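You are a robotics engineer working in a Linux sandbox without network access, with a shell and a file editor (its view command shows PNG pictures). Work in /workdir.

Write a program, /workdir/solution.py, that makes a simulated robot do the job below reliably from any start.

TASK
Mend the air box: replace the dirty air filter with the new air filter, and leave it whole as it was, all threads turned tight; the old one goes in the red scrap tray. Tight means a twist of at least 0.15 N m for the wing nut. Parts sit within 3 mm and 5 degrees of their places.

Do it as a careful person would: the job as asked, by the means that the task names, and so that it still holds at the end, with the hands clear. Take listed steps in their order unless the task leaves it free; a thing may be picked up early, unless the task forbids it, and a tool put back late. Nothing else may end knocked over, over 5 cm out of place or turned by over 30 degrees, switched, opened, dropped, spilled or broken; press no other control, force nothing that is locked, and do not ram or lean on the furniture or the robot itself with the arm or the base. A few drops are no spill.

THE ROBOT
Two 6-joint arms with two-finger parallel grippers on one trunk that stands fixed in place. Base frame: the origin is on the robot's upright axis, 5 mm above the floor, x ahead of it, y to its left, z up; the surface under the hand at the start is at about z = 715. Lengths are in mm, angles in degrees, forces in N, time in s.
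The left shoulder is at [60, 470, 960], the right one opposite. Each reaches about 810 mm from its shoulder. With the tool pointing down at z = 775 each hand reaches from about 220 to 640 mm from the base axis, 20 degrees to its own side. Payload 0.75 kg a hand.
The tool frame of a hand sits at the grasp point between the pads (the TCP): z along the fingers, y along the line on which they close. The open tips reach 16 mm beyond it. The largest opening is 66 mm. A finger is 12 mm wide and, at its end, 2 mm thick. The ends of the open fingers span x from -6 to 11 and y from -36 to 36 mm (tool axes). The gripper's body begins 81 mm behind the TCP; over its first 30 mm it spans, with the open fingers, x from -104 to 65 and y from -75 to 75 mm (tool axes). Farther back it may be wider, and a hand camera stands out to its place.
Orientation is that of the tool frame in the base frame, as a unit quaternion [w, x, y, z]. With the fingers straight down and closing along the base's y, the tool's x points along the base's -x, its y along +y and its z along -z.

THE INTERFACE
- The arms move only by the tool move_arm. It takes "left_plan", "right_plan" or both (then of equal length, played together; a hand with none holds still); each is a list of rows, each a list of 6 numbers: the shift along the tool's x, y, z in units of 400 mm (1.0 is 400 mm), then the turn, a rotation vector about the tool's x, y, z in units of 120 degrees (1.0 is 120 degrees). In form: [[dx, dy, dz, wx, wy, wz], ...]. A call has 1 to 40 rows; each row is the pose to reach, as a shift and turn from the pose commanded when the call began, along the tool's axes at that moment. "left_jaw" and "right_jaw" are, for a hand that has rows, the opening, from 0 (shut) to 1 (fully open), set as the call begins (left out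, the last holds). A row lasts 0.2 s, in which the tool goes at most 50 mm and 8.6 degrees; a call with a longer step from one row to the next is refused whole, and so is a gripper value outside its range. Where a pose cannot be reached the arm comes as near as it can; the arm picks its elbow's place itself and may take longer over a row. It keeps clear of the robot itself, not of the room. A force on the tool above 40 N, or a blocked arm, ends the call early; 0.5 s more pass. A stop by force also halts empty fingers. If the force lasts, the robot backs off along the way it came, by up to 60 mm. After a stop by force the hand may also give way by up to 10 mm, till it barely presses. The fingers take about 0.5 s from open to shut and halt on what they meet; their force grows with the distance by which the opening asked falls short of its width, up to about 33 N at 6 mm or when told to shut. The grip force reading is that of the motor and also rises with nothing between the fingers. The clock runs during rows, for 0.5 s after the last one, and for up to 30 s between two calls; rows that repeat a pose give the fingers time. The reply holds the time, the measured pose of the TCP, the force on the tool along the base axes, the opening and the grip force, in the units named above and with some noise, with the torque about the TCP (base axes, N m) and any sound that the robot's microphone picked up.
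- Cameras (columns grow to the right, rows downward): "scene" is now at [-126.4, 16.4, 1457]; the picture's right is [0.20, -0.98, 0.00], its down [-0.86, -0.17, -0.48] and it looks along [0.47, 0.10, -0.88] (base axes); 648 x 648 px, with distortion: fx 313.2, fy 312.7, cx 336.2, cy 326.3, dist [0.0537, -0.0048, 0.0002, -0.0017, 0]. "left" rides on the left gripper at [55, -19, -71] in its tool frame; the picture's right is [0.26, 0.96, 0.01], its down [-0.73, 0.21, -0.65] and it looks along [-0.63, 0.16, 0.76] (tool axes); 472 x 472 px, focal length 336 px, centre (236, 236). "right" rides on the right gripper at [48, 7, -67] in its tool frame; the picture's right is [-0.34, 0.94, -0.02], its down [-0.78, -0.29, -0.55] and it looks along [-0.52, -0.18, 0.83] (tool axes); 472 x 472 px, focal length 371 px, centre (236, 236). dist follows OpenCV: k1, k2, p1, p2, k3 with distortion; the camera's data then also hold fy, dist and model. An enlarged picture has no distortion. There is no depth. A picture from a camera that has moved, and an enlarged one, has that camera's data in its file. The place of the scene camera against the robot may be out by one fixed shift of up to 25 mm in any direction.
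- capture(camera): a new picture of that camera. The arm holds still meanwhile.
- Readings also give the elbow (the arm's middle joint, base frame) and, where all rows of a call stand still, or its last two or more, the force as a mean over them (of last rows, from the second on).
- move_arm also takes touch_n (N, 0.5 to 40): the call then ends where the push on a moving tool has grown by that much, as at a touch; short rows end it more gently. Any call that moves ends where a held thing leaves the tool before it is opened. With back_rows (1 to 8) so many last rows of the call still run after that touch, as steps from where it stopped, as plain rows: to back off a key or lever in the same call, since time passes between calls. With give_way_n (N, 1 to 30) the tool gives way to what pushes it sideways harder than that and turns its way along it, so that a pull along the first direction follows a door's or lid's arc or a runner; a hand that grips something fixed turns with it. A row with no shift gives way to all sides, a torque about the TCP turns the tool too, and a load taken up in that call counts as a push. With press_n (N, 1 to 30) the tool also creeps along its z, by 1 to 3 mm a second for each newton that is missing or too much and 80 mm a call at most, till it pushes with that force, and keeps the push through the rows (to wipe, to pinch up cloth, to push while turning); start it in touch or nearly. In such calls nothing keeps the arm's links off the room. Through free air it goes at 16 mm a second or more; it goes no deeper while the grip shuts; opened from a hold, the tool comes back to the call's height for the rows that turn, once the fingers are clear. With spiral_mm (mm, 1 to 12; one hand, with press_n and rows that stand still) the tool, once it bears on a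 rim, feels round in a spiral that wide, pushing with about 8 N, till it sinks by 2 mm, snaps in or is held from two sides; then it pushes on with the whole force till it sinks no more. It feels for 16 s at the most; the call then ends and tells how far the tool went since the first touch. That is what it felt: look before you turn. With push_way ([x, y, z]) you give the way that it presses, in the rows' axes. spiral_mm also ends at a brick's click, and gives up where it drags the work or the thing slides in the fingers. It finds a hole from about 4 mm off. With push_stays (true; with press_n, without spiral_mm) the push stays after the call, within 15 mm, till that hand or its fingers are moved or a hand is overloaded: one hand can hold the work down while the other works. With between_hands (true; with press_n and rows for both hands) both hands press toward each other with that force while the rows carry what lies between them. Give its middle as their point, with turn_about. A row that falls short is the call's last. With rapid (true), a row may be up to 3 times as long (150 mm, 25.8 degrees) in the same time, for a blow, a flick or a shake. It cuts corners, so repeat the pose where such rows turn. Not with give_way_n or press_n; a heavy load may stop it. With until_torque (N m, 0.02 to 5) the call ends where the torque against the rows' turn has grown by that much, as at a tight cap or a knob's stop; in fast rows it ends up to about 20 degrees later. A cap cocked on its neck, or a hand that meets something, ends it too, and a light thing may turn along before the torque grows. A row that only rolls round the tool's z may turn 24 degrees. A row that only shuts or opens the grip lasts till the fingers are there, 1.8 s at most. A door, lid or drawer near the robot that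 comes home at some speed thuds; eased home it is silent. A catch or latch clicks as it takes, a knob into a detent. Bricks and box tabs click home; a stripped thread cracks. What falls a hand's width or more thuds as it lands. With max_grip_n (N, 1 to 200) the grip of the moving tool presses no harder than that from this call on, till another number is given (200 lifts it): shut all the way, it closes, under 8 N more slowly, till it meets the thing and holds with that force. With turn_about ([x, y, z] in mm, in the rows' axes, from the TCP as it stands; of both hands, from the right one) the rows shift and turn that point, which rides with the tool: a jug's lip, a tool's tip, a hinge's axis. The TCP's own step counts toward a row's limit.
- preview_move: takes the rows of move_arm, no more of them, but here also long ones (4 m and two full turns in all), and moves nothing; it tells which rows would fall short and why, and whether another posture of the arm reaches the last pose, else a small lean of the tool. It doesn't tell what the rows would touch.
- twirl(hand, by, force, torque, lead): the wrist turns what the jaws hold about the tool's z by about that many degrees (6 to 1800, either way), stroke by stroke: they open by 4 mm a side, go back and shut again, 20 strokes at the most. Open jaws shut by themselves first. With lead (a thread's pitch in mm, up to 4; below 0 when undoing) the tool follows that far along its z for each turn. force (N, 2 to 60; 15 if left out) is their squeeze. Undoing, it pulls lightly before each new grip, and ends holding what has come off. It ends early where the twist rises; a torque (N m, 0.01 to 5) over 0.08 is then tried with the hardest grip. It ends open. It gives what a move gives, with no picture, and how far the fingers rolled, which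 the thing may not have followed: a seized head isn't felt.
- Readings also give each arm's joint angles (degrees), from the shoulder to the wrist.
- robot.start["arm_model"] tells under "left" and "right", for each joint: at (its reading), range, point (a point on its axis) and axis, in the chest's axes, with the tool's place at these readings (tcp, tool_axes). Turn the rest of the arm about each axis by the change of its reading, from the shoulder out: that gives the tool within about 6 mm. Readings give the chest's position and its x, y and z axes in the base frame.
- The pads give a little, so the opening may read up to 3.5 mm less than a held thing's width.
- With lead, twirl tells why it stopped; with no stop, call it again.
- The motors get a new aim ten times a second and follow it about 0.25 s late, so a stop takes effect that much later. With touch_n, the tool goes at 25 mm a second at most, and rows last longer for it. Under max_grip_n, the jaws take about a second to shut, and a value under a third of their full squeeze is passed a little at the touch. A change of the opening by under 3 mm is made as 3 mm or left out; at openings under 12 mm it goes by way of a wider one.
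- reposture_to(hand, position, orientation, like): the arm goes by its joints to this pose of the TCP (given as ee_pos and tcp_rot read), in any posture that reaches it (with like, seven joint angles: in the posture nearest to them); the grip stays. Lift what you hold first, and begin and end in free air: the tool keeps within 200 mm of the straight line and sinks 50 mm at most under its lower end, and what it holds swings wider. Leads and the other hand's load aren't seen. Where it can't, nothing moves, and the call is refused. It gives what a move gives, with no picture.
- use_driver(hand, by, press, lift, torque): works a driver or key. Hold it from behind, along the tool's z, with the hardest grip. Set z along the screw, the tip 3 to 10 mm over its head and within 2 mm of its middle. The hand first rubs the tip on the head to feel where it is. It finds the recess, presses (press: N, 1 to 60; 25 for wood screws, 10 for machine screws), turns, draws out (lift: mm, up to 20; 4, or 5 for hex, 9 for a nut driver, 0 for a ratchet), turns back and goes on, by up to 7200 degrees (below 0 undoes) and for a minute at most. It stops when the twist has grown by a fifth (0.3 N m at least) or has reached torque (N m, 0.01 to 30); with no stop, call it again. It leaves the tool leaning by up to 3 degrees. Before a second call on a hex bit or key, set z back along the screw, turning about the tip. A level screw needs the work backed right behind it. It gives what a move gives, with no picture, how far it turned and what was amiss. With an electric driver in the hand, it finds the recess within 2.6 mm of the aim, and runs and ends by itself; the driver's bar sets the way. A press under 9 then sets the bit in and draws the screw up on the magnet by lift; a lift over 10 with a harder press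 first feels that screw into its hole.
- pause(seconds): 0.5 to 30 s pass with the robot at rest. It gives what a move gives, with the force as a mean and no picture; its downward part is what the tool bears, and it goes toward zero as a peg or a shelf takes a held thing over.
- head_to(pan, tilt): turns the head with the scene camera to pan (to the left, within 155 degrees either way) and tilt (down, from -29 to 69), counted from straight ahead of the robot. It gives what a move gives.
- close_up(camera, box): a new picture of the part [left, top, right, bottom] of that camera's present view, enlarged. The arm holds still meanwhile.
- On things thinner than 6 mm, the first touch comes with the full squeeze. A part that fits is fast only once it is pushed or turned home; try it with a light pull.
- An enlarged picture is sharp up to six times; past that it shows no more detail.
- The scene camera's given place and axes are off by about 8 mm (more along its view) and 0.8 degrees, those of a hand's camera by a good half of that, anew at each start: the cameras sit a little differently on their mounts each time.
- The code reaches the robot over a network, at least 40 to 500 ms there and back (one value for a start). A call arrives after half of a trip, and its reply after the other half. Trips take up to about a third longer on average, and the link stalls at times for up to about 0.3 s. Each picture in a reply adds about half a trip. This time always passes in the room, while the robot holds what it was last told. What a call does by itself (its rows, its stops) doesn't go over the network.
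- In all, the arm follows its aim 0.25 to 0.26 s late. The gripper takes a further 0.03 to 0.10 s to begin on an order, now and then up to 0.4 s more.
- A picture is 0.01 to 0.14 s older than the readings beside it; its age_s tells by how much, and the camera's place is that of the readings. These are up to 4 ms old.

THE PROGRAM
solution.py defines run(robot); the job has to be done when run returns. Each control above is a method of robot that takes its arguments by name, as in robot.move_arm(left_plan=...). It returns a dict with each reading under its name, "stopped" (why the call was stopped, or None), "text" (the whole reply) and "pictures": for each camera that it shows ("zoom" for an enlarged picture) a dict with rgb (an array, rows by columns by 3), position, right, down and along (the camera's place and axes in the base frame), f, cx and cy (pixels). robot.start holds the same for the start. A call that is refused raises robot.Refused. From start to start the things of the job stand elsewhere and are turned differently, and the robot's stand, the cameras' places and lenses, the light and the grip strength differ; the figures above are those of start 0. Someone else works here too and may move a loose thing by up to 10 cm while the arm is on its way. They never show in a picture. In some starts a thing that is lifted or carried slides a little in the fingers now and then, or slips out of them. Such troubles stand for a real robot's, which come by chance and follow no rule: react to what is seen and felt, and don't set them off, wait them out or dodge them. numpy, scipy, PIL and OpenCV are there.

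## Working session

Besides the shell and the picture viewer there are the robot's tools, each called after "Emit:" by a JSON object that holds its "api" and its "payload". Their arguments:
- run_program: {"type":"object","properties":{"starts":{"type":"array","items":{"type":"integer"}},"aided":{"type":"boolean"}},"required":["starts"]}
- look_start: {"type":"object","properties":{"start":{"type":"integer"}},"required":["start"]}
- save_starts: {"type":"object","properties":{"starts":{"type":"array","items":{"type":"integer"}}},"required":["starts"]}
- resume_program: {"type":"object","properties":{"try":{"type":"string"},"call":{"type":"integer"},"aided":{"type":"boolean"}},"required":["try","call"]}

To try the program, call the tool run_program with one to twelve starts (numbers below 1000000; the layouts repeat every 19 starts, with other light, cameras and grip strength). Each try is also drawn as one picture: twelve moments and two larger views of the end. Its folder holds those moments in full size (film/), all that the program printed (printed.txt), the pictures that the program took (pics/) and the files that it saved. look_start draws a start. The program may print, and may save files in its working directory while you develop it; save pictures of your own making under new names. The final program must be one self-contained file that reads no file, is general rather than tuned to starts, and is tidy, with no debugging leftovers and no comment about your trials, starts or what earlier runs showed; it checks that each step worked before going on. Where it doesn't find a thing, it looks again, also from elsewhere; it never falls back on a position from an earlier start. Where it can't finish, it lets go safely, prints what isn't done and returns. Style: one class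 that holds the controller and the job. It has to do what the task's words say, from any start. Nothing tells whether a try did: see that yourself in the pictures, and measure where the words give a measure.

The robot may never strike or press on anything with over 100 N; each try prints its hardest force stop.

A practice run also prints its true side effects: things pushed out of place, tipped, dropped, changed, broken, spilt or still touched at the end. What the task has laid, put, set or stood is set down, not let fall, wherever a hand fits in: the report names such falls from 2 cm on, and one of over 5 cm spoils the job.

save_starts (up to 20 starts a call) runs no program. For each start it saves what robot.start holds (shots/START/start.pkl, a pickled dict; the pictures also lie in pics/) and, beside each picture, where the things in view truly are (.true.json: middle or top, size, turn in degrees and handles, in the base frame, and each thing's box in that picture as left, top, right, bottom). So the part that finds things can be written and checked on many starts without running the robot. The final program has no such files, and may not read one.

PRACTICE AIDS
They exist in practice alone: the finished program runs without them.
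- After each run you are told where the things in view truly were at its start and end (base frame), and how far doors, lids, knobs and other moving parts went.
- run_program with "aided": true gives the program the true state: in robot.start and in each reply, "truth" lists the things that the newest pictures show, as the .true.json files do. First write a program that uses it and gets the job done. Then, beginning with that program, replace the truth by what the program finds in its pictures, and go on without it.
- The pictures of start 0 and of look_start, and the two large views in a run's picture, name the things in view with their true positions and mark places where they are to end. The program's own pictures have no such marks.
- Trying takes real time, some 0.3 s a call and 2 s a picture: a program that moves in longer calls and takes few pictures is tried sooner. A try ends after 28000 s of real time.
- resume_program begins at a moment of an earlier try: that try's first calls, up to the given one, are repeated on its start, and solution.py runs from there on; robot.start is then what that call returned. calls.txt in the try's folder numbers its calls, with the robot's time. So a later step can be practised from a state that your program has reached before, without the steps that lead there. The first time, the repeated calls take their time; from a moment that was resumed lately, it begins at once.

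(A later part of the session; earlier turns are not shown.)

```bash
cd /workdir && sed -n 1,420p src/b_job.py
```

```text
# ---------------------------------------------------------------- the job

FAIR_FIT, GOOD_FIT = 0.45, 0.55
IMPOSSIBLE = 1e5      # cost of a pose that the arm cannot take
PAD_CENTRE = 4.5      # the pads lie this far along the tool's x from the roll axis
WING_SPAN = 30
THREAD = 6            # turns, and mm, from a nut's first bite to its seat
TIGHT = 0.46          # N m as read; covers all friction on top of the twist asked for
DECK_EDGE, DECK_TOP = 185, 835  # the robot's own deck
WING_GRASP = shift(z=20.5) @ turn(z=90) @ DOWN
PROBES = [(0, 0)] * 3 + [(radius * np.cos(angle), radius * np.sin(angle))
                         for radius, count in ((1.6, 6), (3.2, 10)) for angle in np.arange(count) * 2 * np.pi / count]
HAND = np.array([[x, y, z] for z, xs, ys in ((16, (5,), (-30, 30)), (-20, (-12, 18), (-45, 45)), (-55, (70,), (-25, 25)),
                                             (-81, (-104, -50, 0, 65), (-75, -25, 25, 75))) for x in xs for y in ys])


def thing(name, model, room, seat=None, **traits):
    """What is known of a thing.

    room: half sizes of the table that it takes up, with the fingers. seat: its pose in the box.
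    catch: how far over the seat it stops if it misses. lean: how far the tool may lean there.
    widths: the fingers' opening on it along each of its axes.
    grips, side_grips: the pads' poses on it when it stands and when it has toppled. rests, leanings: how
    it may lie on a level top, and on other things. where: "box", "tray", "table", "hand", "astray" if it
    came to lie elsewhere, or None if it has to be sought. spot: the table room set aside for it.
    """
    return SimpleNamespace(name=name, model=model, room=prism(*room, 10, 0, 0), seat=seat, pose=None, spot=None,
                           middle=shift(z=corners(model)[:, 2].max() / 2), **traits)


class AirBoxRepair:
    def __init__(self, robot):
        self.robot = robot
        self.state = dict(robot.start)
        self.arms = [self.new_arm(name) for name in ("left", "right")]
        self.held = self.hold = None  # the thing in the hand and its pose in the tool frame
        self.link = np.eye(4)         # from where the hand reckons the held thing to be to where it is seen
        self.views = []               # of the resting cameras, their poses corrected by the box
        self.overview = self.table = self.tall = None
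        self.drawn = np.zeros(2)      # how far the hands have slid the box
        self.box = thing("air box", BASE, (115, 65), where="table")
        self.tray = thing("scrap tray", TRAY, (85, 65), where="table")
        self.cover = thing(
            "cover", COVER + HOLES, (90, 51), shift(z=40), where="box", catch=14, lean=8, widths=(30, 30, 0),
            grips=[shift(z=60)], side_grips=[], rests=[turn()],
            leanings=[turn(x, y) for x in (0, -18, 18, -36, 36) for y in (0, -18, 18)])
        self.old, self.new = self.filters = [thing(
            name, FILTER, (55, 42), shift(z=14), where=where, catch=6, lean=22, widths=(0, 47, 55),
            grips=[shift(z=48) @ turn(y=lean) for lean in (0, -7, 7, -14, 14)],
            side_grips=[shift(z=27.6) @ turn(x=side) @ shift(z=24) @ turn(y=lean)
                        for side in (90, -90) for lean in (0, -14, 14)],
            rests=[turn(x) for x in (0, 90, -90)],
            leanings=[turn(y=y) @ turn(x) for x in (0, -25, 25, -60, 60, -90, 90) for y in (0, -25, 25)])
            for name, where in (("dirty filter", "box"), ("new filter", "table"))]
        self.nuts = [thing(
            name, NUT, (32, 22), shift(x, 0, 80 + THREAD), where="box", catch=5, lean=8, widths=(WING_SPAN, 13.5, 0),
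            grips=[shift(z=18.5)],
            side_grips=[shift(z=10) @ turn(x=side * angle) @ turn(z=90) @ shift(z=12.5)
                        for side in (1, -1) for angle in range(60, 131, 10)],
            rests=[turn(x) for x in (0, 90, -90, 122, -122)],
            leanings=[turn(x) @ turn(z=roll) for x in (90, -90) for roll in (16, -16)])
            for name, x in (("first wing nut", 64), ("second wing nut", -64))]
        self.parts = [*self.filters, self.cover, *self.nuts]
        self.things = [self.box, self.tray, *self.parts]

    # ------------------------------------------------------------ moving an arm

    def new_arm(self, name):
        """skew: the tool's true turn against its readings. mount: the camera's shift against its data.

        view: the camera's picture from the arm's rest. out: whether the arm has left its rest.
        """
        model = self.state["arm_model"][name]
        chest = shift(*self.state["chest position"])
        shoulder = apply(chest, model["point"][1])
        return SimpleNamespace(name=name, model=model, chest=chest, shoulder=shoulder,
                               tip=frame(model["tcp"], np.transpose(model["tool_axes"])),
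                               view=None, command=None, bias=np.zeros((2, 6)), skew=np.eye(4), mount=np.eye(4), out=False)

    def call(self, control, **arguments):
        reply = getattr(self.robot, control)(**arguments)
        self.state.update(reply)
        return reply

    def reading(self, key):
        return self.state[f"{self.arm.name}_{key}"]

    def read_pose(self):
        return frame(self.reading("ee_pos"), Rotation.from_quat(np.roll(self.reading("tcp_rot"), -1)).as_matrix())

    def joints(self):
        return backward(self.arm, self.read_pose(), np.array(self.reading("joint angles"))[JOINTS])

    def tool(self):
        """Where the tool truly is."""
        return frame(self.reading("ee_pos"), self.arm.skew @ self.read_pose())

    def as_read(self, pose):
        return frame(pose[:3, 3], self.arm.skew.T @ pose)

    def reachable(self, pose, pivot=None):
        pose = within_reach(self.arm, self.as_read(pose), pivot)
        return frame(pose[:3, 3], self.arm.skew @ pose)

    def play(self, rows, **options):
        """Run rows given in mm and degrees, and notice if the held thing gets lost."""
        arm = self.arm
        options[f"{arm.name}_plan"] = (np.array(rows) / [400, 400, 400, 120, 120, 120]).tolist()
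        stopped = self.call("move_arm", **options)["stopped"]
        arm.command = self.read_pose() if stopped else arm.command @ shift(*rows[-1][:3]) @ turn(*rows[-1][3:])
        if self.held and (self.reading("opening") < 2 or "left the tool" in (stopped or "")):
            lost, self.held = self.held, None
            lost.pose, lost.where = self.tool() @ self.hold, None
            raise InterruptedError(f"the {lost.name} slipped out of the fingers")
        return stopped

    def command(self, poses):
        """Send the arm's aim through these poses."""
        aims = [self.arm.command]
        for pose in poses:
            step = inv(aims[-1]) @ pose
            count = int(max(norm(step[:3, 3]) / 48, norm(turn_of(step)) / 8)) + 1
            aims += [blend(aims[-1], pose, part) for part in np.arange(1, count + 1) / count]
        for first in range(1, len(aims), 22):
            rows = inv(self.arm.command) @ np.array(aims[first:first + 22])
            stopped = self.play([np.r_[row[:3, 3], turn_of(row)] for row in rows])
            if stopped:
                raise InterruptedError(f"the arm was stopped: {stopped}")

    def move(self, goal, pace=30, learn=False):
        """Move the tool, aiming each joint ahead by its lag. In free air it can learn from the miss."""
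        arm, course = self.arm, [self.joints()]
        for pose in path(arm, self.read_pose(), within_reach(arm, self.as_read(goal)), pace):
            course.append(backward(arm, pose, course[-1]))
        slack = [0.02, 0.025, 0.04, 0.06, 0.06, 0.1]
        ways = np.sign(course[-1] - course[0]) * (abs(course[-1] - course[0]) > slack)
        last, aims = course[0], []
        for angles in course[1:]:
            moving = abs(angles - last) > slack
            ways, last = np.where(moving, np.sign(angles - last), ways), np.where(moving, angles, last)
            if not aims:
                aims.append(course[0] + lag(arm, angles, ways))
            aims.append(angles + lag(arm, angles, ways))
        self.command([forward(arm, angles)[0] for angles in aims + aims[-1:]])
        if learn and not self.strained():
            arm.bias += np.clip(course[-1] - self.joints(), -0.6, 0.6) * np.where([ways < 0, ways > 0], 0.45, 0.2)

    def strained(self):
        """Whether the tool meets more force than the joints' friction explains."""
        force = self.reading("wrist_force")
        return force[2] > 20 or norm(force) > 30

    def settle(self, goal, tolerance=1.0, pace=10):
        goal = self.reachable(goal)
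        for _ in range(8):
            miss = inv(goal) @ self.tool()
            if max(norm(miss[:3, 3] * [1, 1, 0.6]), norm(turn_of(miss))) < tolerance:
                return
            self.move(goal, pace, learn=True)
            if self.strained():
                return

    def lower(self, goal, press=0):
        """Sink in short stages till press beyond the goal or a touch; returns the height left."""
        height = (self.tool() - goal)[2, 3]
        for aim in np.linspace(height, -press, int(abs(height + press) / 5) + 2)[1:]:
            self.move(shift(z=aim) @ goal, 2.5)
            height = (self.tool() - goal)[2, 3]
            if height - aim > 3.5 and self.reading("wrist_force")[2] > 2:
                break
        return height

    def travel(self, goal, pace=30):
        """Go up, across and down, no higher than it takes to clear what lies on the way."""
        start, goal = self.tool(), self.reachable(goal)
        points = np.vstack([HAND[:2], corners(self.held.model, self.hold)]) if self.held else HAND[:2]
        poses, chart = [start] + path(self.arm, start, goal, 25), grown(self.heights(), 15)
        hang = max(pose[2, 3] - apply(pose, points)[:, 2].min() for pose in poses)
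        height = chart[footprint(np.vstack([apply(pose, points) for pose in poses]))].max() + hang + 15
        for pose in poses:
            body = apply(pose, HAND)
            height = max(height, pose[2, 3] + (sample(chart, cells(body)) + 10 - body[:, 2]).max())
        if start[2, 3] < height - 4:
            self.move(shift(z=height - start[2, 3]) @ start, pace / 3)
        self.move(shift(z=max(height - goal[2, 3], 0)) @ goal, pace)

    def ease(self):
        """Aim where the tool is, so that the arm pushes no way."""
        angles = self.joints()
        self.command([forward(self.arm, angles + lag(self.arm, angles, 0))[0]])

    def spin(self, angle, pace=23, **options):
        """Roll the wrist alone; positive is anticlockwise from above."""
        count = int(np.ceil(abs(angle) / pace)) or 1
        stopped = self.play([[0, 0, 0, 0, 0, -angle * k / count] for k in range(1, count + 1)], **options)
        if stopped:
            self.ease()
        return stopped

    def jaws(self, opening):
        self.play([[0.0] * 6], **{f"{self.arm.name}_jaw": opening / 66})

    def roll(self, pose):
        return stance(self.arm, self.as_read(pose))[3]

    def porch(self):
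        """A high pose between the arm's rest and the work."""
        way = self.box.pose[:2, 3] - self.arm.shoulder[:2]
        return shift(*(self.arm.shoulder + [*(380 * way / norm(way)), 70])) @ DOWN

    def rest(self):
        """A pose aside of the work, from which the hand's camera sees the box past the fingertips."""
        shoulder = self.arm.shoulder
        wrist = shoulder + [190, 30 * np.sign(shoulder[1]), 290]
        way = (self.box.pose[:3, 3] if self.overview else [400, 0, shoulder[2] - 240]) - wrist
        heading, slant = np.degrees(np.arctan2([way[1], norm(way[:2])], [way[0], -way[2]]))
        return shift(*wrist) @ turn(z=heading) @ turn(y=12 - slant) @ DOWN @ shift(z=TOOL_LENGTH)

    def stow(self):
        """Take the arm to its rest, out of the scene camera's view and of the other arm's way."""
        arm = self.arm
        if arm.out:
            self.travel(self.porch(), 40)
        if arm.out or not arm.view:
            rest = self.rest()
            self.call("reposture_to", hand=arm.name, position=rest[:3, 3].tolist(),
                      orientation=np.roll(Rotation.from_matrix(rest[:3, :3]).as_quat(), 1).tolist())
            arm.command, arm.out = rest, False
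            self.play([[0.0] * 6] * 4, **({} if self.held else {f"{arm.name}_jaw": 1}))
            arm.view = self.hand_picture()

    def use(self, arm):
        if arm is not self.arm:
            self.stow()
            self.arm = arm
        if not arm.out:
            arm.out, self.views = True, [view for view in self.views if view.camera != arm.name]
            self.move(self.porch(), 40)

    # ------------------------------------------------------------ looking

    def overlook(self):
        """The scene camera's whole view, free of distortion."""
        size = len(self.robot.start["pictures"]["scene"]["rgb"])
        return picture(self.call("close_up", camera="scene", box=[0, 0, size, size])["pictures"]["zoom"], "scene")

    def close_up(self, view, pose, span):
        """A new, enlarged picture around a pose, from a camera that has not moved since this view."""
        whole, size = moved(view.whole, view.fix), len(view.whole.clear)
        half = np.clip(span * whole.focal / norm((pose - whole.pose)[:3, 3]), size / 12, size / 2)
        middle = np.clip(project(whole, pose[:3, 3]), half, size - half)
        reply = self.call("close_up", camera=view.camera, box=[int(edge) for edge in (*(middle - half), *(middle + half))])
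        return moved(picture(reply["pictures"]["zoom"], view.camera, view.whole), view.fix)

    def hand_picture(self, mask=True):
        name = self.arm.name
        pic = picture(self.call("capture", camera=name)["pictures"][name], name)
        pic.pose = self.tool() @ self.arm.mount @ inv(self.read_pose()) @ pic.pose
        if mask:
            hide(pic, fingers(self.reading("opening")), self.tool())
        return pic

    def registered(self, view):
        """A resting camera's view with its pose corrected by the box; the scene camera tells where the box stands."""
        better = view
        for span, step in ((140, 5), (20, 2)):
            pic = self.screen(self.close_up(better, self.box.pose @ shift(z=35), 120 + span), self.box, self.box.pose)
            seen, quality = match([pic], self.model_of(self.box) + WALL, turned(self.box.pose, 6, 3), span, step,
                                  [8, 8, 8, step, step, 6], 8)
            if quality < FAIR_FIT:
                return view
            ray = (seen - pic.pose)[:3, 3]
            if view.camera == "scene":
                self.note(self.box, level(shift(*ray * (self.box.pose - seen)[2, 3] / ray[2]) @ seen))
            aim = Rotation.align_vectors((self.box.pose - pic.pose)[:3, 3], ray)[0].as_rotvec(degrees=True)
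            better = moved(better, nudged(np.eye(4), np.r_[0, 0, 0, aim], pic.pose[:3, 3]))
        self.views.append(moved(view.whole, self.box.pose @ inv(seen) @ pic.fix))
        return self.views[-1]

    def step_back(self):
        """Rest the arms, so that all three cameras see the box."""
        self.stow()
        self.views = []
        self.overview = self.registered(self.overview)
        for arm in self.arms:
            arm.view = self.registered(arm.view)
        if not self.views:
            self.lose(self.box)

    @staticmethod
    def lose(item):
        item.where = None
        raise InterruptedError(f"the {item.name} is not where it was")

    def model_of(self, item):
        """A thing as it looks now: the box with what is on it, and a filter that is no redder than the tray."""
        if item.model is FILTER and self.table is not None and apart(item.pose, self.tray.pose) < 130:
            return [(points, None if cue is None else CONTRAST, layer) for points, cue, layer in FILTER]
        if item is not self.box:
            return item.model
        model = BASE + INSIDE
        for part in (*self.filters, self.cover):
            model += placed(part.model, part.seat) if part.where == "box" else []
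        for nut in self.nuts:
            model += placed(NUT[:1] if nut.where == "box" else STUD, nut.seat @ shift(z=-THREAD))
        return model if self.cover.where else BASE + placed(COVER, self.cover.seat, cue=False)

    def screen(self, pic, item, pose):
        """Leave out of a picture the things that stand between the camera and a thing at this pose."""
        place, line = footprint([pose[:3, 3]]), footprint([pose[:3, 3], pic.pose[:3, 3]])
        for other in self.things:
            if other is not item and other.where in ("table", "tray", "astray"):
                for points, _, _ in placed(self.model_of(other), other.pose):
                    top, patch = points[points[:, 2] > points[:, 2].max() - 1], footprint(points)
                    if top[0, 2] > pose[2, 3] + 12 and (patch & line).any():
                        pic.clear[silhouette(pic, points) & ~(silhouette(pic, top) & (patch & place).any())] = 0
        return pic

    def note(self, item, pose):
        """Keep a thing's pose; what is on the box goes with the box."""
        item.pose = pose
        for part in self.parts:
            if item is self.box and part.where == "box":
                twist = yaw_of(inv(pose) @ part.pose) if part.model is NUT and part.pose is not None else 0
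                part.pose = pose @ part.seat @ turn(z=twist)

    def sight(self, item, span=8, spin=6, tilt=2.0, pic=None):
        """Find a thing near its known pose with the hand's camera.

        The things stand level, so a small tilt in the picture is the hand's own.
        """
        pic = pic or self.hand_picture()
        step = min(1.5 + span / 12, 2.5 if item.model is NUT else 6)
        pose, quality = match([pic], self.model_of(item), turned(item.pose, spin, 15 if item.model is NUT else 6),
                              span, step, [6, 6, 3 + span / 8, tilt, tilt, 6])
        if quality < GOOD_FIT:
            return False
        if tilt >= 1 and tilt_of(pose) < (10 if item is self.box else 3.5):
            change = np.r_[0, 0, 0, -lean_of(pose)]
            pose, pic.pose = (nudged(seen, change, self.tool()[:3, 3]) for seen in (pose, pic.pose))
            self.arm.skew = nudged(self.arm.skew, change)
        self.note(item, pose)
        return True

    def expect(self, item, span=8, spin=6, tilt=2.0):
        """Sight a thing, further afield if it has been moved."""
        pic = self.hand_picture()
        for other in self.parts:
            if other is not item and other.model is item.model and other.where:
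                length, width, height = corners(other.model).max(0)
                hide(pic, [(prism(length + 8, width + 8, 5, 0, height), None, 0)], other.pose)
        if not (self.sight(item, span, spin, tilt, pic) or self.sight(item, 120, 90, tilt, pic)):
            self.lose(item)
        return pic

    def sight_hold(self):
        """See how the held thing sits in the fingers; tells whether it could be made out."""
        pics = [moved(self.hand_picture(), inv(self.tool()))]
        self.held.pose = self.tool() @ self.hold
        model = self.model_of(self.held)
        hold, quality = match(pics, model, turned(self.hold, 20, 5), 4, 1.5, [3, 1, 3, 0.3, 2, 4])
        if quality < 0.7:
            slides = [shift(z=sink) @ turn(y=tip) @ turn(z=twist) @ self.hold
                      for sink in (-4, 0, 4, 8, 12) for tip in range(-24, 25, 8) for twist in (-10, 0, 10)]
            slid, slid_quality = match(pics, model, slides, 8, 2, [4, 1, 4, 1, 6, 6])
            if slid_quality > quality + 0.1:
                hold, quality = slid, slid_quality
        if quality >= GOOD_FIT:
            self.hold = hold
        return quality >= GOOD_FIT

    def watch(self, view, guess):
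        """Where a resting camera sees the held part against the box, or None.

        A nut is known by the fingertips round it, too, and is seen against its very stud.
        """
        item, flat, tool = self.held, [0.01] * 3, guess @ inv(self.hold)
        small, hand = item.model is NUT, fingers(self.reading("opening"))
        pic = self.close_up(view, *((guess, 80) if small else (self.box.pose @ shift(z=50), 145)))
        hide(pic, PALM + hand * (not small), tool)
        around = self.screen(moved(pic, np.eye(4)), self.box, self.box.pose)
        hide(around, placed(item.model, self.hold) + hand, tool)
        box, quality = fit([around], self.model_of(self.box), self.box.pose, [4, 4, *flat, 3])
        if quality < FAIR_FIT:
            return None
        self.box.where = "table"
        model = item.model + [(points, cue, layer + 10) for points, cue, layer in placed(hand, inv(self.hold))] * small
        seen, quality = match([pic], model, [guess], 12, 2, [4, 4, *flat, 1] if small else [4, 4, 0.01, 2, 2, 3])
        if quality < GOOD_FIT:
            return None
        if small:
            hide(pic, model, seen)
            stud = box @ item.seat @ shift(z=-THREAD)
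            found, quality = fit([pic], STUD, stud, [0.5, 0.5, *flat, 0.01], (5, 3, 3))
            box = found @ inv(stud) @ box if quality > GOOD_FIT else box
        return self.box.pose @ inv(box) @ seen

    def observe(self):
        """Move the held part's reckoned pose to where the resting cameras' rays meet; tells whether any saw it."""
        reckoned = self.tool() @ self.hold
        guess, self.box.where = self.link @ reckoned, None
        sightings = [(view, seen) for view in self.views for seen in [self.watch(view, guess)] if seen is not None]
        if not self.box.where:
            self.lose(self.box)
        weight, pull, middle = np.diag([0.1, 0.1, 1, 0.2, 0.2, 0.2]), np.zeros(6), (guess @ self.held.middle)[:3, 3]
        for view, seen in sightings:
            ray = middle - view.pose[:3, 3]
            along = np.outer(ray, ray) / (ray @ ray)
            trust = block_diag(6 * (np.eye(3) - along), 0.5 * np.eye(3) + 4 * along)
            weight += trust
            pull += trust @ np.r_[(seen @ self.held.middle)[:3, 3] - middle, turn_of(seen @ inv(guess))]
        self.link = nudged(guess, np.linalg.solve(weight, pull), middle) @ inv(reckoned)
        return bool(sightings)

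    def view_box(self, span=15, spin=6):
        """Look at the whole box from over one of its ends."""
        views = [self.reachable(self.box.pose @ turn(z=yaw) @ shift(z=190) @ DOWN @ shift(x=35), self.box.pose[:3, 3])
```

```bash
cd /workdir && sed -n 420,800p src/b_job.py
```

```text
        views = [self.reachable(self.box.pose @ turn(z=yaw) @ shift(z=190) @ DOWN @ shift(x=35), self.box.pose[:3, 3])
                 for yaw in (0, 180)]
        self.travel(min(views, key=lambda view: abs(self.roll(view))))
        return self.expect(self.box, span, spin)

    def spot(self, item, pic, guesses, span, step):
        """Search a picture for a thing that stands on the table, and check the likely places in enlargements."""
        model, best = self.model_of(item), (None, GOOD_FIT)
        doubt = [8, 8, 12 if self.box.pose is None else 0.05, 0.1, 0.1, 8]
        for guess in search([pic], model, guesses, span, step):
            found = match([self.close_up(pic, guess @ shift(z=30), 150)], model, turned(guess, 12, 6), 25, 3, doubt)
            best = max(best, found, key=lambda result: result[1])
            if best[1] > 0.72:
                break
        if best[0] is not None:
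            self.note(item, level(best[0]))
        return best[0] is not None

    def survey(self):
        """With the arms aside, find the things and the free table."""
        for arm in self.arms:
            self.arm = arm
            self.stow()

        def spotted(item):
            table_z = self.arm.shoulder[2] - 240 if self.box.pose is None else self.box.pose[2, 3]
            guesses = [shift(470, y, table_z) @ turn(z=yaw) for y in (-270, 270) for yaw in range(0, 180, 10)]
            return self.spot(item, self.overview, guesses, 270, 8)

        for pan, tilt in ((0, 55), (25, 48), (-25, 48)):
            self.call("head_to", pan=pan, tilt=tilt)
            self.overview = self.overlook()
            missing = [item.name for item in (self.box, self.new, self.tray) if not spotted(item)]
            if not missing:
                break
        else:
            raise RuntimeError(f"cannot find the {' and the '.join(missing)}")
        self.chart_table()
        seen = self.box.pose
        for arm in sorted(self.arms, key=lambda each: -norm(each.shoulder - seen[:3, 3])):
            self.calibrate(arm, yaw_of(seen))
        self.stow()
        found = self.box.pose
        self.spot(self.box, self.close_up(self.overview, seen, 200), [seen], 30, 6)
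        if apart(self.box.pose, seen) > 10:
            raise InterruptedError("the air box has been moved")
        change = shift(*(found - seen)[:3, 3])
        self.overview = moved(self.overview, change)
        for item in (self.box, self.new, self.tray):
            self.note(item, change @ item.pose)
        hide(self.overview.whole, DECK, inv(change))
        self.chart_table()
        return True

    def calibrate(self, arm, box_yaw):
        """Place the hand's camera by the fingertips in its picture, and level and align the hand by the box."""
        self.use(arm)
        best = (arm.mount, 0.0)
        bearing = stance(arm, self.box.pose @ DOWN)[1]
        for roll in (0, 70, -70, 140):
            view = shift(*self.box.pose[:3, 3]) @ turn(z=bearing + roll) @ shift(z=175) @ DOWN @ shift(x=50)
            self.travel(self.reachable(view, self.box.pose[:3, 3]))
            pose, quality = match([self.hand_picture(mask=False)], fingers(self.reading("opening")),
                                  [self.tool() @ shift(z=depth) for depth in range(-14, 15, 2)], 15, 1,
                                  [5, 5, 5, 0.005, 0.005, 0.005])
            best = max(best, (inv(pose) @ self.tool() @ arm.mount, quality), key=lambda result: result[1])
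            if quality > 0.85:
                break
        arm.mount = shift(*best[0][:3, 3])
        self.view_box(span=50, spin=12)
        change = np.r_[0, 0, 0, 0, 0, wrap(box_yaw - yaw_of(self.box.pose))]
        arm.skew = nudged(arm.skew, change)
        self.note(self.box, nudged(self.box.pose, change, self.tool()[:3, 3]))

    def seek(self, item):
        """The pose of a part that was let go, dropped or moved: sought where it was last, and ever further around."""
        model = self.model_of(item)
        size, step = (80, 2.5) if item.model is NUT else (130, 6)
        floor = shift(*(item.pose @ item.middle)[:2, 3], self.box.pose[2, 3]) @ turn(z=yaw_of(item.pose))
        twins = [other.pose for other in self.parts if other.model is item.model and other.where]

        def look(pose, span):
            return [self.screen(self.close_up(view, pose, span), item, pose) for view in self.views]

        def lying(attitudes):
            return [pose for attitude in attitudes for pose in turned(floor, 84, 12) @ resting(item.model, attitude)]

        best = match(look(item.pose, size), model, [shift(z=-drop) @ item.pose for drop in (0, 4, 8)], 12, 2, [5] * 6)
        for span, rises in ((130, [0]), (75, range(0, 81, 10 if item.model is NUT else 16)), (330, [0])):
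            if best[1] > 0.65:
                break
            pics = [self.close_up(view, floor, span + size - 40) for view in self.views]
            guesses = [floor] if item.model is NUT else lying(item.leanings if len(rises) > 1 else item.rests)
            guesses = [shift(z=rise) @ guess for rise in rises for guess in guesses]
            for place in search(pics, LUMP if item.model is NUT else model, guesses, span, step):
                if best[1] <= 0.65 and all(apart(place, twin) > 20 for twin in twins):
                    ways = [shift(*((place - pose) @ item.middle)[:3, 3]) @ pose for pose in lying(item.rests + item.leanings)]
                    found = match(look(place, size), model, [place] + ways, 3 * step, 0.6 * step, [5, 5, 5, 8, 8, 8], 8)
                    best = max(best, found, key=lambda result: result[1])
        if best[1] < GOOD_FIT:
            raise RuntimeError(f"cannot find the {item.name}")
        return best[0]

    def find(self, item):
        """Find a thing with the arms aside, and note where it rests."""
        item.where = None
        if item.seat is None:
            self.stow()
            if not any(self.spot(item, self.close_up(view, item.pose, span + 100), turned(item.pose, 80, 10), span, 6)
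                       for span in (130, 300) for view in (self.overview, *self.views)):
                raise RuntimeError(f"cannot find the {item.name}")
            item.where = "table"
            return
        self.step_back()
        item.pose, item.where = self.seek(item), "astray"
        error, in_tray = inv(self.box.pose @ item.seat) @ item.pose, inv(self.tray.pose) @ item.pose @ item.middle
        if item.model is NUT:
            seated = norm(error[:2, 3]) < 3 and error[2, 3] < 2.5 and tilt_of(error) < 15
        else:
            seated = norm(error[:3, 3]) < 3.3 and max(tilt_of(error), abs(wrap(yaw_of(error), 180))) < 3.3
        if seated:
            item.where = "box"
        elif (abs(in_tray[:3, 3]) < [75, 55, 43]).all():
            item.where = "tray"

    # ------------------------------------------------------------ planning

    def chart_table(self):
        """Chart the bare table: the smooth area that the things stand on, and what the box hides or shades of it."""
        pic = self.overview
        pixels = project(pic, np.dstack([GRID, np.full(GRID.shape[:2], self.box.pose[2, 3])]))

        def behind(item, margin=50):
            shapes = [silhouette(pic, part[0]) for part in placed(self.model_of(item), item.pose)]
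            hidden = sample(np.float32(np.any(shapes, axis=0)), pixels) > 0.5
            return grown(hidden, 20) + grown(footprint(apply(item.pose, item.room)), margin) > 0

        shades = cv2.GaussianBlur(np.dstack([sample(pic.planes[cue], pixels) for cue in (LIGHT, RED, BLUE)]), (0, 0), 0.8)
        smooth = cv2.morphologyEx(shades, cv2.MORPH_GRADIENT, np.ones((3, 3))).max(2) < 0.13
        smooth &= GRID[..., 0] > DECK_EDGE + 70  # the deck hides what is nearer
        standing = (self.box, self.tray, self.new)
        between = smooth & footprint(np.vstack([apply(item.pose, item.room) for item in standing]))
        between &= ~np.any([behind(item, 0) for item in standing], axis=0)
        smooth &= (shades - np.median(shades[between], axis=0) < [0.33, 0.2, 0.2]).all(2)
        labels = cv2.connectedComponents(np.uint8(smooth), connectivity=4)[1]
        bare = np.isin(labels, np.flatnonzero(np.bincount(labels[between & smooth]) > 25))
        self.table = bare | behind(self.box) & footprint(np.vstack([GRID[bare], apply(self.box.pose, self.box.room)[:, :2]]))
        unknown = ~(self.table | behind(self.tray) | behind(self.new)) & (np.cumsum(bare, 1) > 0)
        self.tall = grown(grown(~unknown, 30) == 0, 30) > 0

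    def heights(self, planning=False):
        """A chart of how high things reach; for planning, with large strange things and with things yet to be parked."""
        table_z = self.box.pose[2, 3]
        chart = np.where(self.table, table_z, table_z + 45)
        chart[GRID[..., 0] <= DECK_EDGE] = DECK_TOP
        if planning:
            chart[self.tall] = table_z + 180
        for item in self.things:
            poses = [item.pose] * (item.where not in (None, "hand"))
            for pose in poses + [item.spot] * (planning and item is self.cover and item.spot is not None):
                for points, _, _ in placed(self.model_of(item), pose):
                    chart = np.maximum(chart, footprint(points) * points[:, 2].max())
        return np.float32(chart)

    def grasps(self, grips):
        """Each arm with each tool pose that puts the pads on one of these grips."""
        tools = [grip @ turn(z=flip) @ DOWN @ shift(x=-PAD_CENTRE) for grip in grips for flip in (0, 180)]
        return list(itertools.product(self.arms, tools))

    @staticmethod
    def strain(arm, tools, heights, most_lean, most_excess):
        """What each tool pose costs in stretch, roll, lean and nearness to other things."""
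        axes = arm.skew[:3, :3].T @ tools[:, :3, :3]
        wrists = tools[:, :3, 3] - TOOL_LENGTH * axes[:, :, 2] - arm.shoulder
        excess = norm(wrists + [0, 0, 20], axis=1) - EASY_REACH + 0.4 * np.maximum(-40 - wrists[:, 2], 0)
        rolls = abs(wrap(np.degrees(np.arctan2(axes[:, 1, 0] + axes[:, 0, 1], axes[:, 0, 0] - axes[:, 1, 1])
                                    - np.arctan2(-wrists[:, 1], -wrists[:, 0]))))
        straight = (axes[:, :, 2] * wrists).sum(1) / norm(wrists, axis=1) > 0.65
        points = HAND[6:] @ tools[:, :3, :3].transpose(0, 2, 1) + tools[:, None, :3, 3]
        crowding = np.clip(sample(heights, cells(points)) + 10 - points[..., 2], 0, 25).sum(1)
        leans = np.degrees(np.arccos(np.clip(-tools[:, 2, 2], -1, 1)))
        barred = ((excess > most_excess) | (excess < -380) | (rolls > ROLL_LIMIT - 10) | straight
                  | (leans > most_lean) | (leans > 24) & (crowding > 15))
        return (0.5 * np.maximum(excess + 50, 0) + 10 * np.maximum(excess, 0) + 0.05 * rolls + 3 * crowding
                + leans * (3 + leans / 12) + IMPOSSIBLE * barred)

    def free_spots(self, item, near, arms):
        """Poses on the bare table with room for a thing and about within these arms' reach, and their costs."""
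        free = self.table.copy()
        for other in self.things:
            lying = other.where in ("table", "astray")
            reserved = other.spot is not None and not (other.model is item.model is FILTER)
            for pose in ([other.pose] * lying + [other.spot] * reserved) * (other is not item):
                free &= ~footprint(apply(pose, other.room))
        clearance = cv2.distanceTransform(np.uint8(free), cv2.DIST_L2, 3) * CELL
        places = GRID[::2, ::2]
        stretch = np.max([norm(places - arm.shoulder[:2], axis=2) for arm in arms], axis=0)
        found = [] if item.spot is None else [(150, *item.spot[:2, 3], yaw_of(item.spot))]
        for yaw in range(0, 180, 15):
            rim = np.int32(np.round(apply(turn(z=yaw), item.room)[:, :2] / CELL) + 24)
            shape = cv2.fillConvexPoly(np.zeros((49, 49), np.uint8), cv2.convexHull(rim), 1)
            margin = cv2.erode(clearance, shape)[::2, ::2]
            cost = (0.2 * norm(places - near[:2, 3], axis=2) + 2 * np.maximum(30 - margin, 0)
                    + 0.3 * np.maximum(stretch - 540, 0))
            usable = (margin > 0) & (stretch < EASY_REACH + 3.5 * (item.lean - 8))
            found += [(price, *place, yaw) for price, place in zip(cost[usable], places[usable])]
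        found = sorted(found)[:1500]
        poses = [shift(x, y, self.box.pose[2, 3]) @ turn(z=yaw + flip) for _, x, y, yaw in found for flip in (0, 180)]
        return np.reshape(poses, (-1, 4, 4)), np.repeat([entry[0] for entry in found], 2)

    def route(self, item, where):
        """The arm, grasp and goal that take a thing to a place, or to the table for another grasp to go on from.

        Returns these and the kind of place of that goal.
        """
        heights = grown(self.heights(planning=True), 15)

        def costs(options, poses, most_lean=62, most_excess=0):
            return np.array([self.strain(arm, np.array(poses) @ grasp, heights, most_lean, most_excess)
                             for arm, grasp in options])

        source = self.tool() @ self.hold if item is self.held else item.pose
        toppled = bool(tilt_of(source) > 48)
        if item is self.held:
            starts, taking = [(self.arm, inv(self.hold))], np.zeros((1, 1))
        else:
            starts = self.grasps(item.grips + item.side_grips * toppled)
            taking = costs(starts, [source], 50, 0 if item.where == "box" else 110)

        def cheapest(kind, poses, extra, *limits):
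            swings = np.degrees(np.arccos(np.clip(np.array(poses)[:, :3, 0] @ source[:3, 0], -1, 1)))
            total = taking + costs(starts, poses, *limits) + 0.1 * swings + extra
            if not total.size or total.min() >= IMPOSSIBLE:
                return None
            start, goal = np.unravel_index(total.argmin(), total.shape)
            return *starts[start], poses[goal], kind

        plan, near, arms = None, source, [starts[taking.argmin()][0]]
        onward, giving = self.grasps(item.grips), None
        if where != "table":
            goals, extra = self.goals(item, where)
            limits = (35, 110) if where == "tray" else (item.lean, 5 * (item is self.held))
            toward = (self.overview.pose - goals[0])[:2, 3]
            facing = np.array([toward / norm(toward) @ (np.array(goals) @ grasp)[:, :2, :2] for _, grasp in starts])
            hiding = -40 * abs(facing).min(2) - 8 * facing[..., 0]  # what the hand hides from the scene camera
            plan = cheapest(where, goals, extra + hiding, *limits)
            giving = costs(onward, goals, *limits).min(1, keepdims=True)
            near, arms = goals[0], arms + [onward[giving.argmin()][0]]
        if not plan and toppled:
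            spots, extra = (np.concatenate(each) for each in zip(*(self.free_spots(item, source, [arm]) for arm in self.arms)))
            tipped, lying = (np.vstack([spots @ resting(item.model, turn(tilt)) for tilt in tilts])
                             for tilts in ((30, -30), (90, -90)))
            plan = cheapest("astray", tipped, np.tile(extra, 2))
            if not plan and item.side_grips and len(spots):
                steep = self.grasps([grip for grip in item.side_grips if item.model is FILTER or tilt_of(grip) < 65])
                righting = costs(steep, tipped).min(1, keepdims=True) + costs(steep, lying, 50)
                plan = cheapest("astray", lying, np.tile(extra, 2) + righting.min(0))
        elif not plan:
            spots, extra = self.free_spots(item, near, arms)
            plan = cheapest("table", spots, extra + (0 if giving is None else (giving + costs(onward, spots)).min(0)))
        if not plan:
            raise RuntimeError(f"there is no way to take the {item.name} to the {where}")
        return plan

    def goals(self, item, where):
        """The poses that a thing may end at in the box or in the tray, and their costs."""
        if where == "box":
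            period = 15 if item.model is NUT else 180 if item.model is FILTER else 360
            return [self.box.pose @ item.seat @ turn(z=yaw) for yaw in range(0, 360, period)], 0
        inside = [(x, y, yaw, resting(item.model, rest)) for x in (-15, 0, 15) for y in (-15, 0, 15)
                  for yaw in range(0, 360, 15) for rest in item.rests if abs(y) + 23 * abs(np.sin(np.radians(yaw))) < 24]
        return ([self.tray.pose @ shift(x, y, 4) @ turn(z=yaw) @ rest for x, y, yaw, rest in inside],
                [abs(x) + 2 * abs(y) + 50 * abs(np.sin(np.radians(yaw))) for x, y, yaw, _ in inside])

    def reserve_spots(self):
        """Set table room aside for all that has to be put down; tells whether the job can be done so."""
        for part in self.parts:
            part.spot = None
        try:
            for part, where in zip(self.parts, ("tray", "box", "table", "table", "table")):
                goal, kind = self.route(part, where)[2:]
                part.spot = goal if kind == "table" else None
        except RuntimeError:
            return False
        return True

    def stretch(self, arm, pose):
        """How far the wrist is from the shoulder with the tool upright over a nut at this pose."""
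        return norm(pose[:3, 3] + [0, 0, 40] + TOOL_LENGTH * arm.skew[2, :3] - arm.shoulder)

    def working_place(self):
        """The nearest place for the box at which the hands can do the job."""
        home = self.box.pose
        for move in sorted(itertools.product(range(-150, 151, 10), repeat=2), key=norm):
            pose, margin = shift(*move) @ home, 12 * any(move)
            if any(min(self.stretch(arm, pose @ nut.seat) for arm in self.arms) > EASY_REACH - margin for nut in self.nuts):
                continue
            swept = footprint(np.vstack([apply(each, self.box.room) for each in (home, pose)]))
            if (swept & ~self.table).any():
                continue
            self.note(self.box, pose)
            workable = self.reserve_spots()
            self.note(self.box, home)
            if workable:
                return pose
        raise RuntimeError("the box cannot be brought within reach")

    # ------------------------------------------------------------ handling

    def close_in(self, item, grasp, gap=66):
        """Bring the open fingers round a thing, looking at it on the way."""
        planned = item.pose
        if self.reading("opening") < 63:
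            self.jaws(66)
        view = self.reachable(planned @ grasp @ shift(20, 0, -75), planned[:3, 3])
        self.travel(view)
        self.settle(view, 8, 20)
        self.expect(item, 30, 12)
        if apart(item.pose, planned) > 35 or norm(turn_of(item.pose @ inv(planned))) > 20:
            raise InterruptedError(f"the {item.name} lies otherwise than planned for")
        self.settle(item.pose @ grasp @ shift(z=-36), 3)
        if gap < 66:
            self.jaws(gap)
        self.expect(item)
        goal = self.reachable(item.pose @ grasp)
        if apart(goal @ shift(z=-27), self.tool()) > 22:
            raise InterruptedError(f"the {item.name} has moved")
        self.settle(goal @ shift(z=-27), 2)
        for depth in (18, 9, 0):
            height = self.lower(goal @ shift(z=-depth))
            if height > (5 if depth else 6):
                raise InterruptedError(f"the fingers met something at the {item.name}")
        self.settle(shift(z=height * (height > 2.5)) @ goal)

    def holds(self, width):
        return abs(self.reading("opening") - width) < 4

    def grip(self, width):
        self.jaws(0)
        return self.holds(width)

    def take(self, item):
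        """Note that a thing is in the fingers, which have drawn it to their middle."""
        self.held, self.hold, item.where = item, inv(self.tool()) @ item.pose, "hand"
        middle = (self.hold @ item.middle)[:3, 3]
        across = self.hold[:3, abs(self.hold[1, :3]).argmax()]
        squaring = np.degrees(np.arcsin(np.cross(across, [0, np.sign(across[1]), 0])))
        self.hold = nudged(self.hold, np.r_[0, -middle[1], 0, squaring], middle)

    def release(self):
        item, self.held = self.held, None
        item.pose, item.where = self.tool() @ self.hold, "table"
        self.ease()
        self.let_go()

    def let_go(self):
        self.jaws(min(self.reading("opening") + 20, 66))

    def withdraw(self):
        self.move(self.tool() @ shift(z=-35), 8)

    def pick(self, item, grasp):
        width = item.widths[abs(grasp[:3, 1]).argmax()]
        self.close_in(item, grasp, width + 20 if item.model is NUT else 66)
        if not self.grip(width):
            item.where = None
            raise InterruptedError(f"the fingers missed the {item.name}")
        self.take(item)
        self.move(shift(z=18) @ self.tool(), 4)

    def set_down(self, item, goal, kind):
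        """Carry the held thing to a place on the table or in the tray and stand it there."""
        middle = (goal @ item.middle)[:3, 3]
        self.travel(shift(z=20) @ self.reachable(goal @ inv(self.hold), middle), 20)
        self.sight_hold()
        if kind == "tray":
            self.check_tray()
        target = self.reachable(goal @ inv(self.hold), middle)
        target = shift(z=corners(item.model, goal)[:, 2].min() - corners(item.model, target @ self.hold)[:, 2].min()) @ target
        self.settle(shift(z=min(45 if kind == "tray" else 25, (self.tool() - target)[2, 3])) @ target, 3)
        if self.lower(target, 16) > (23 if kind == "tray" else 11):
```

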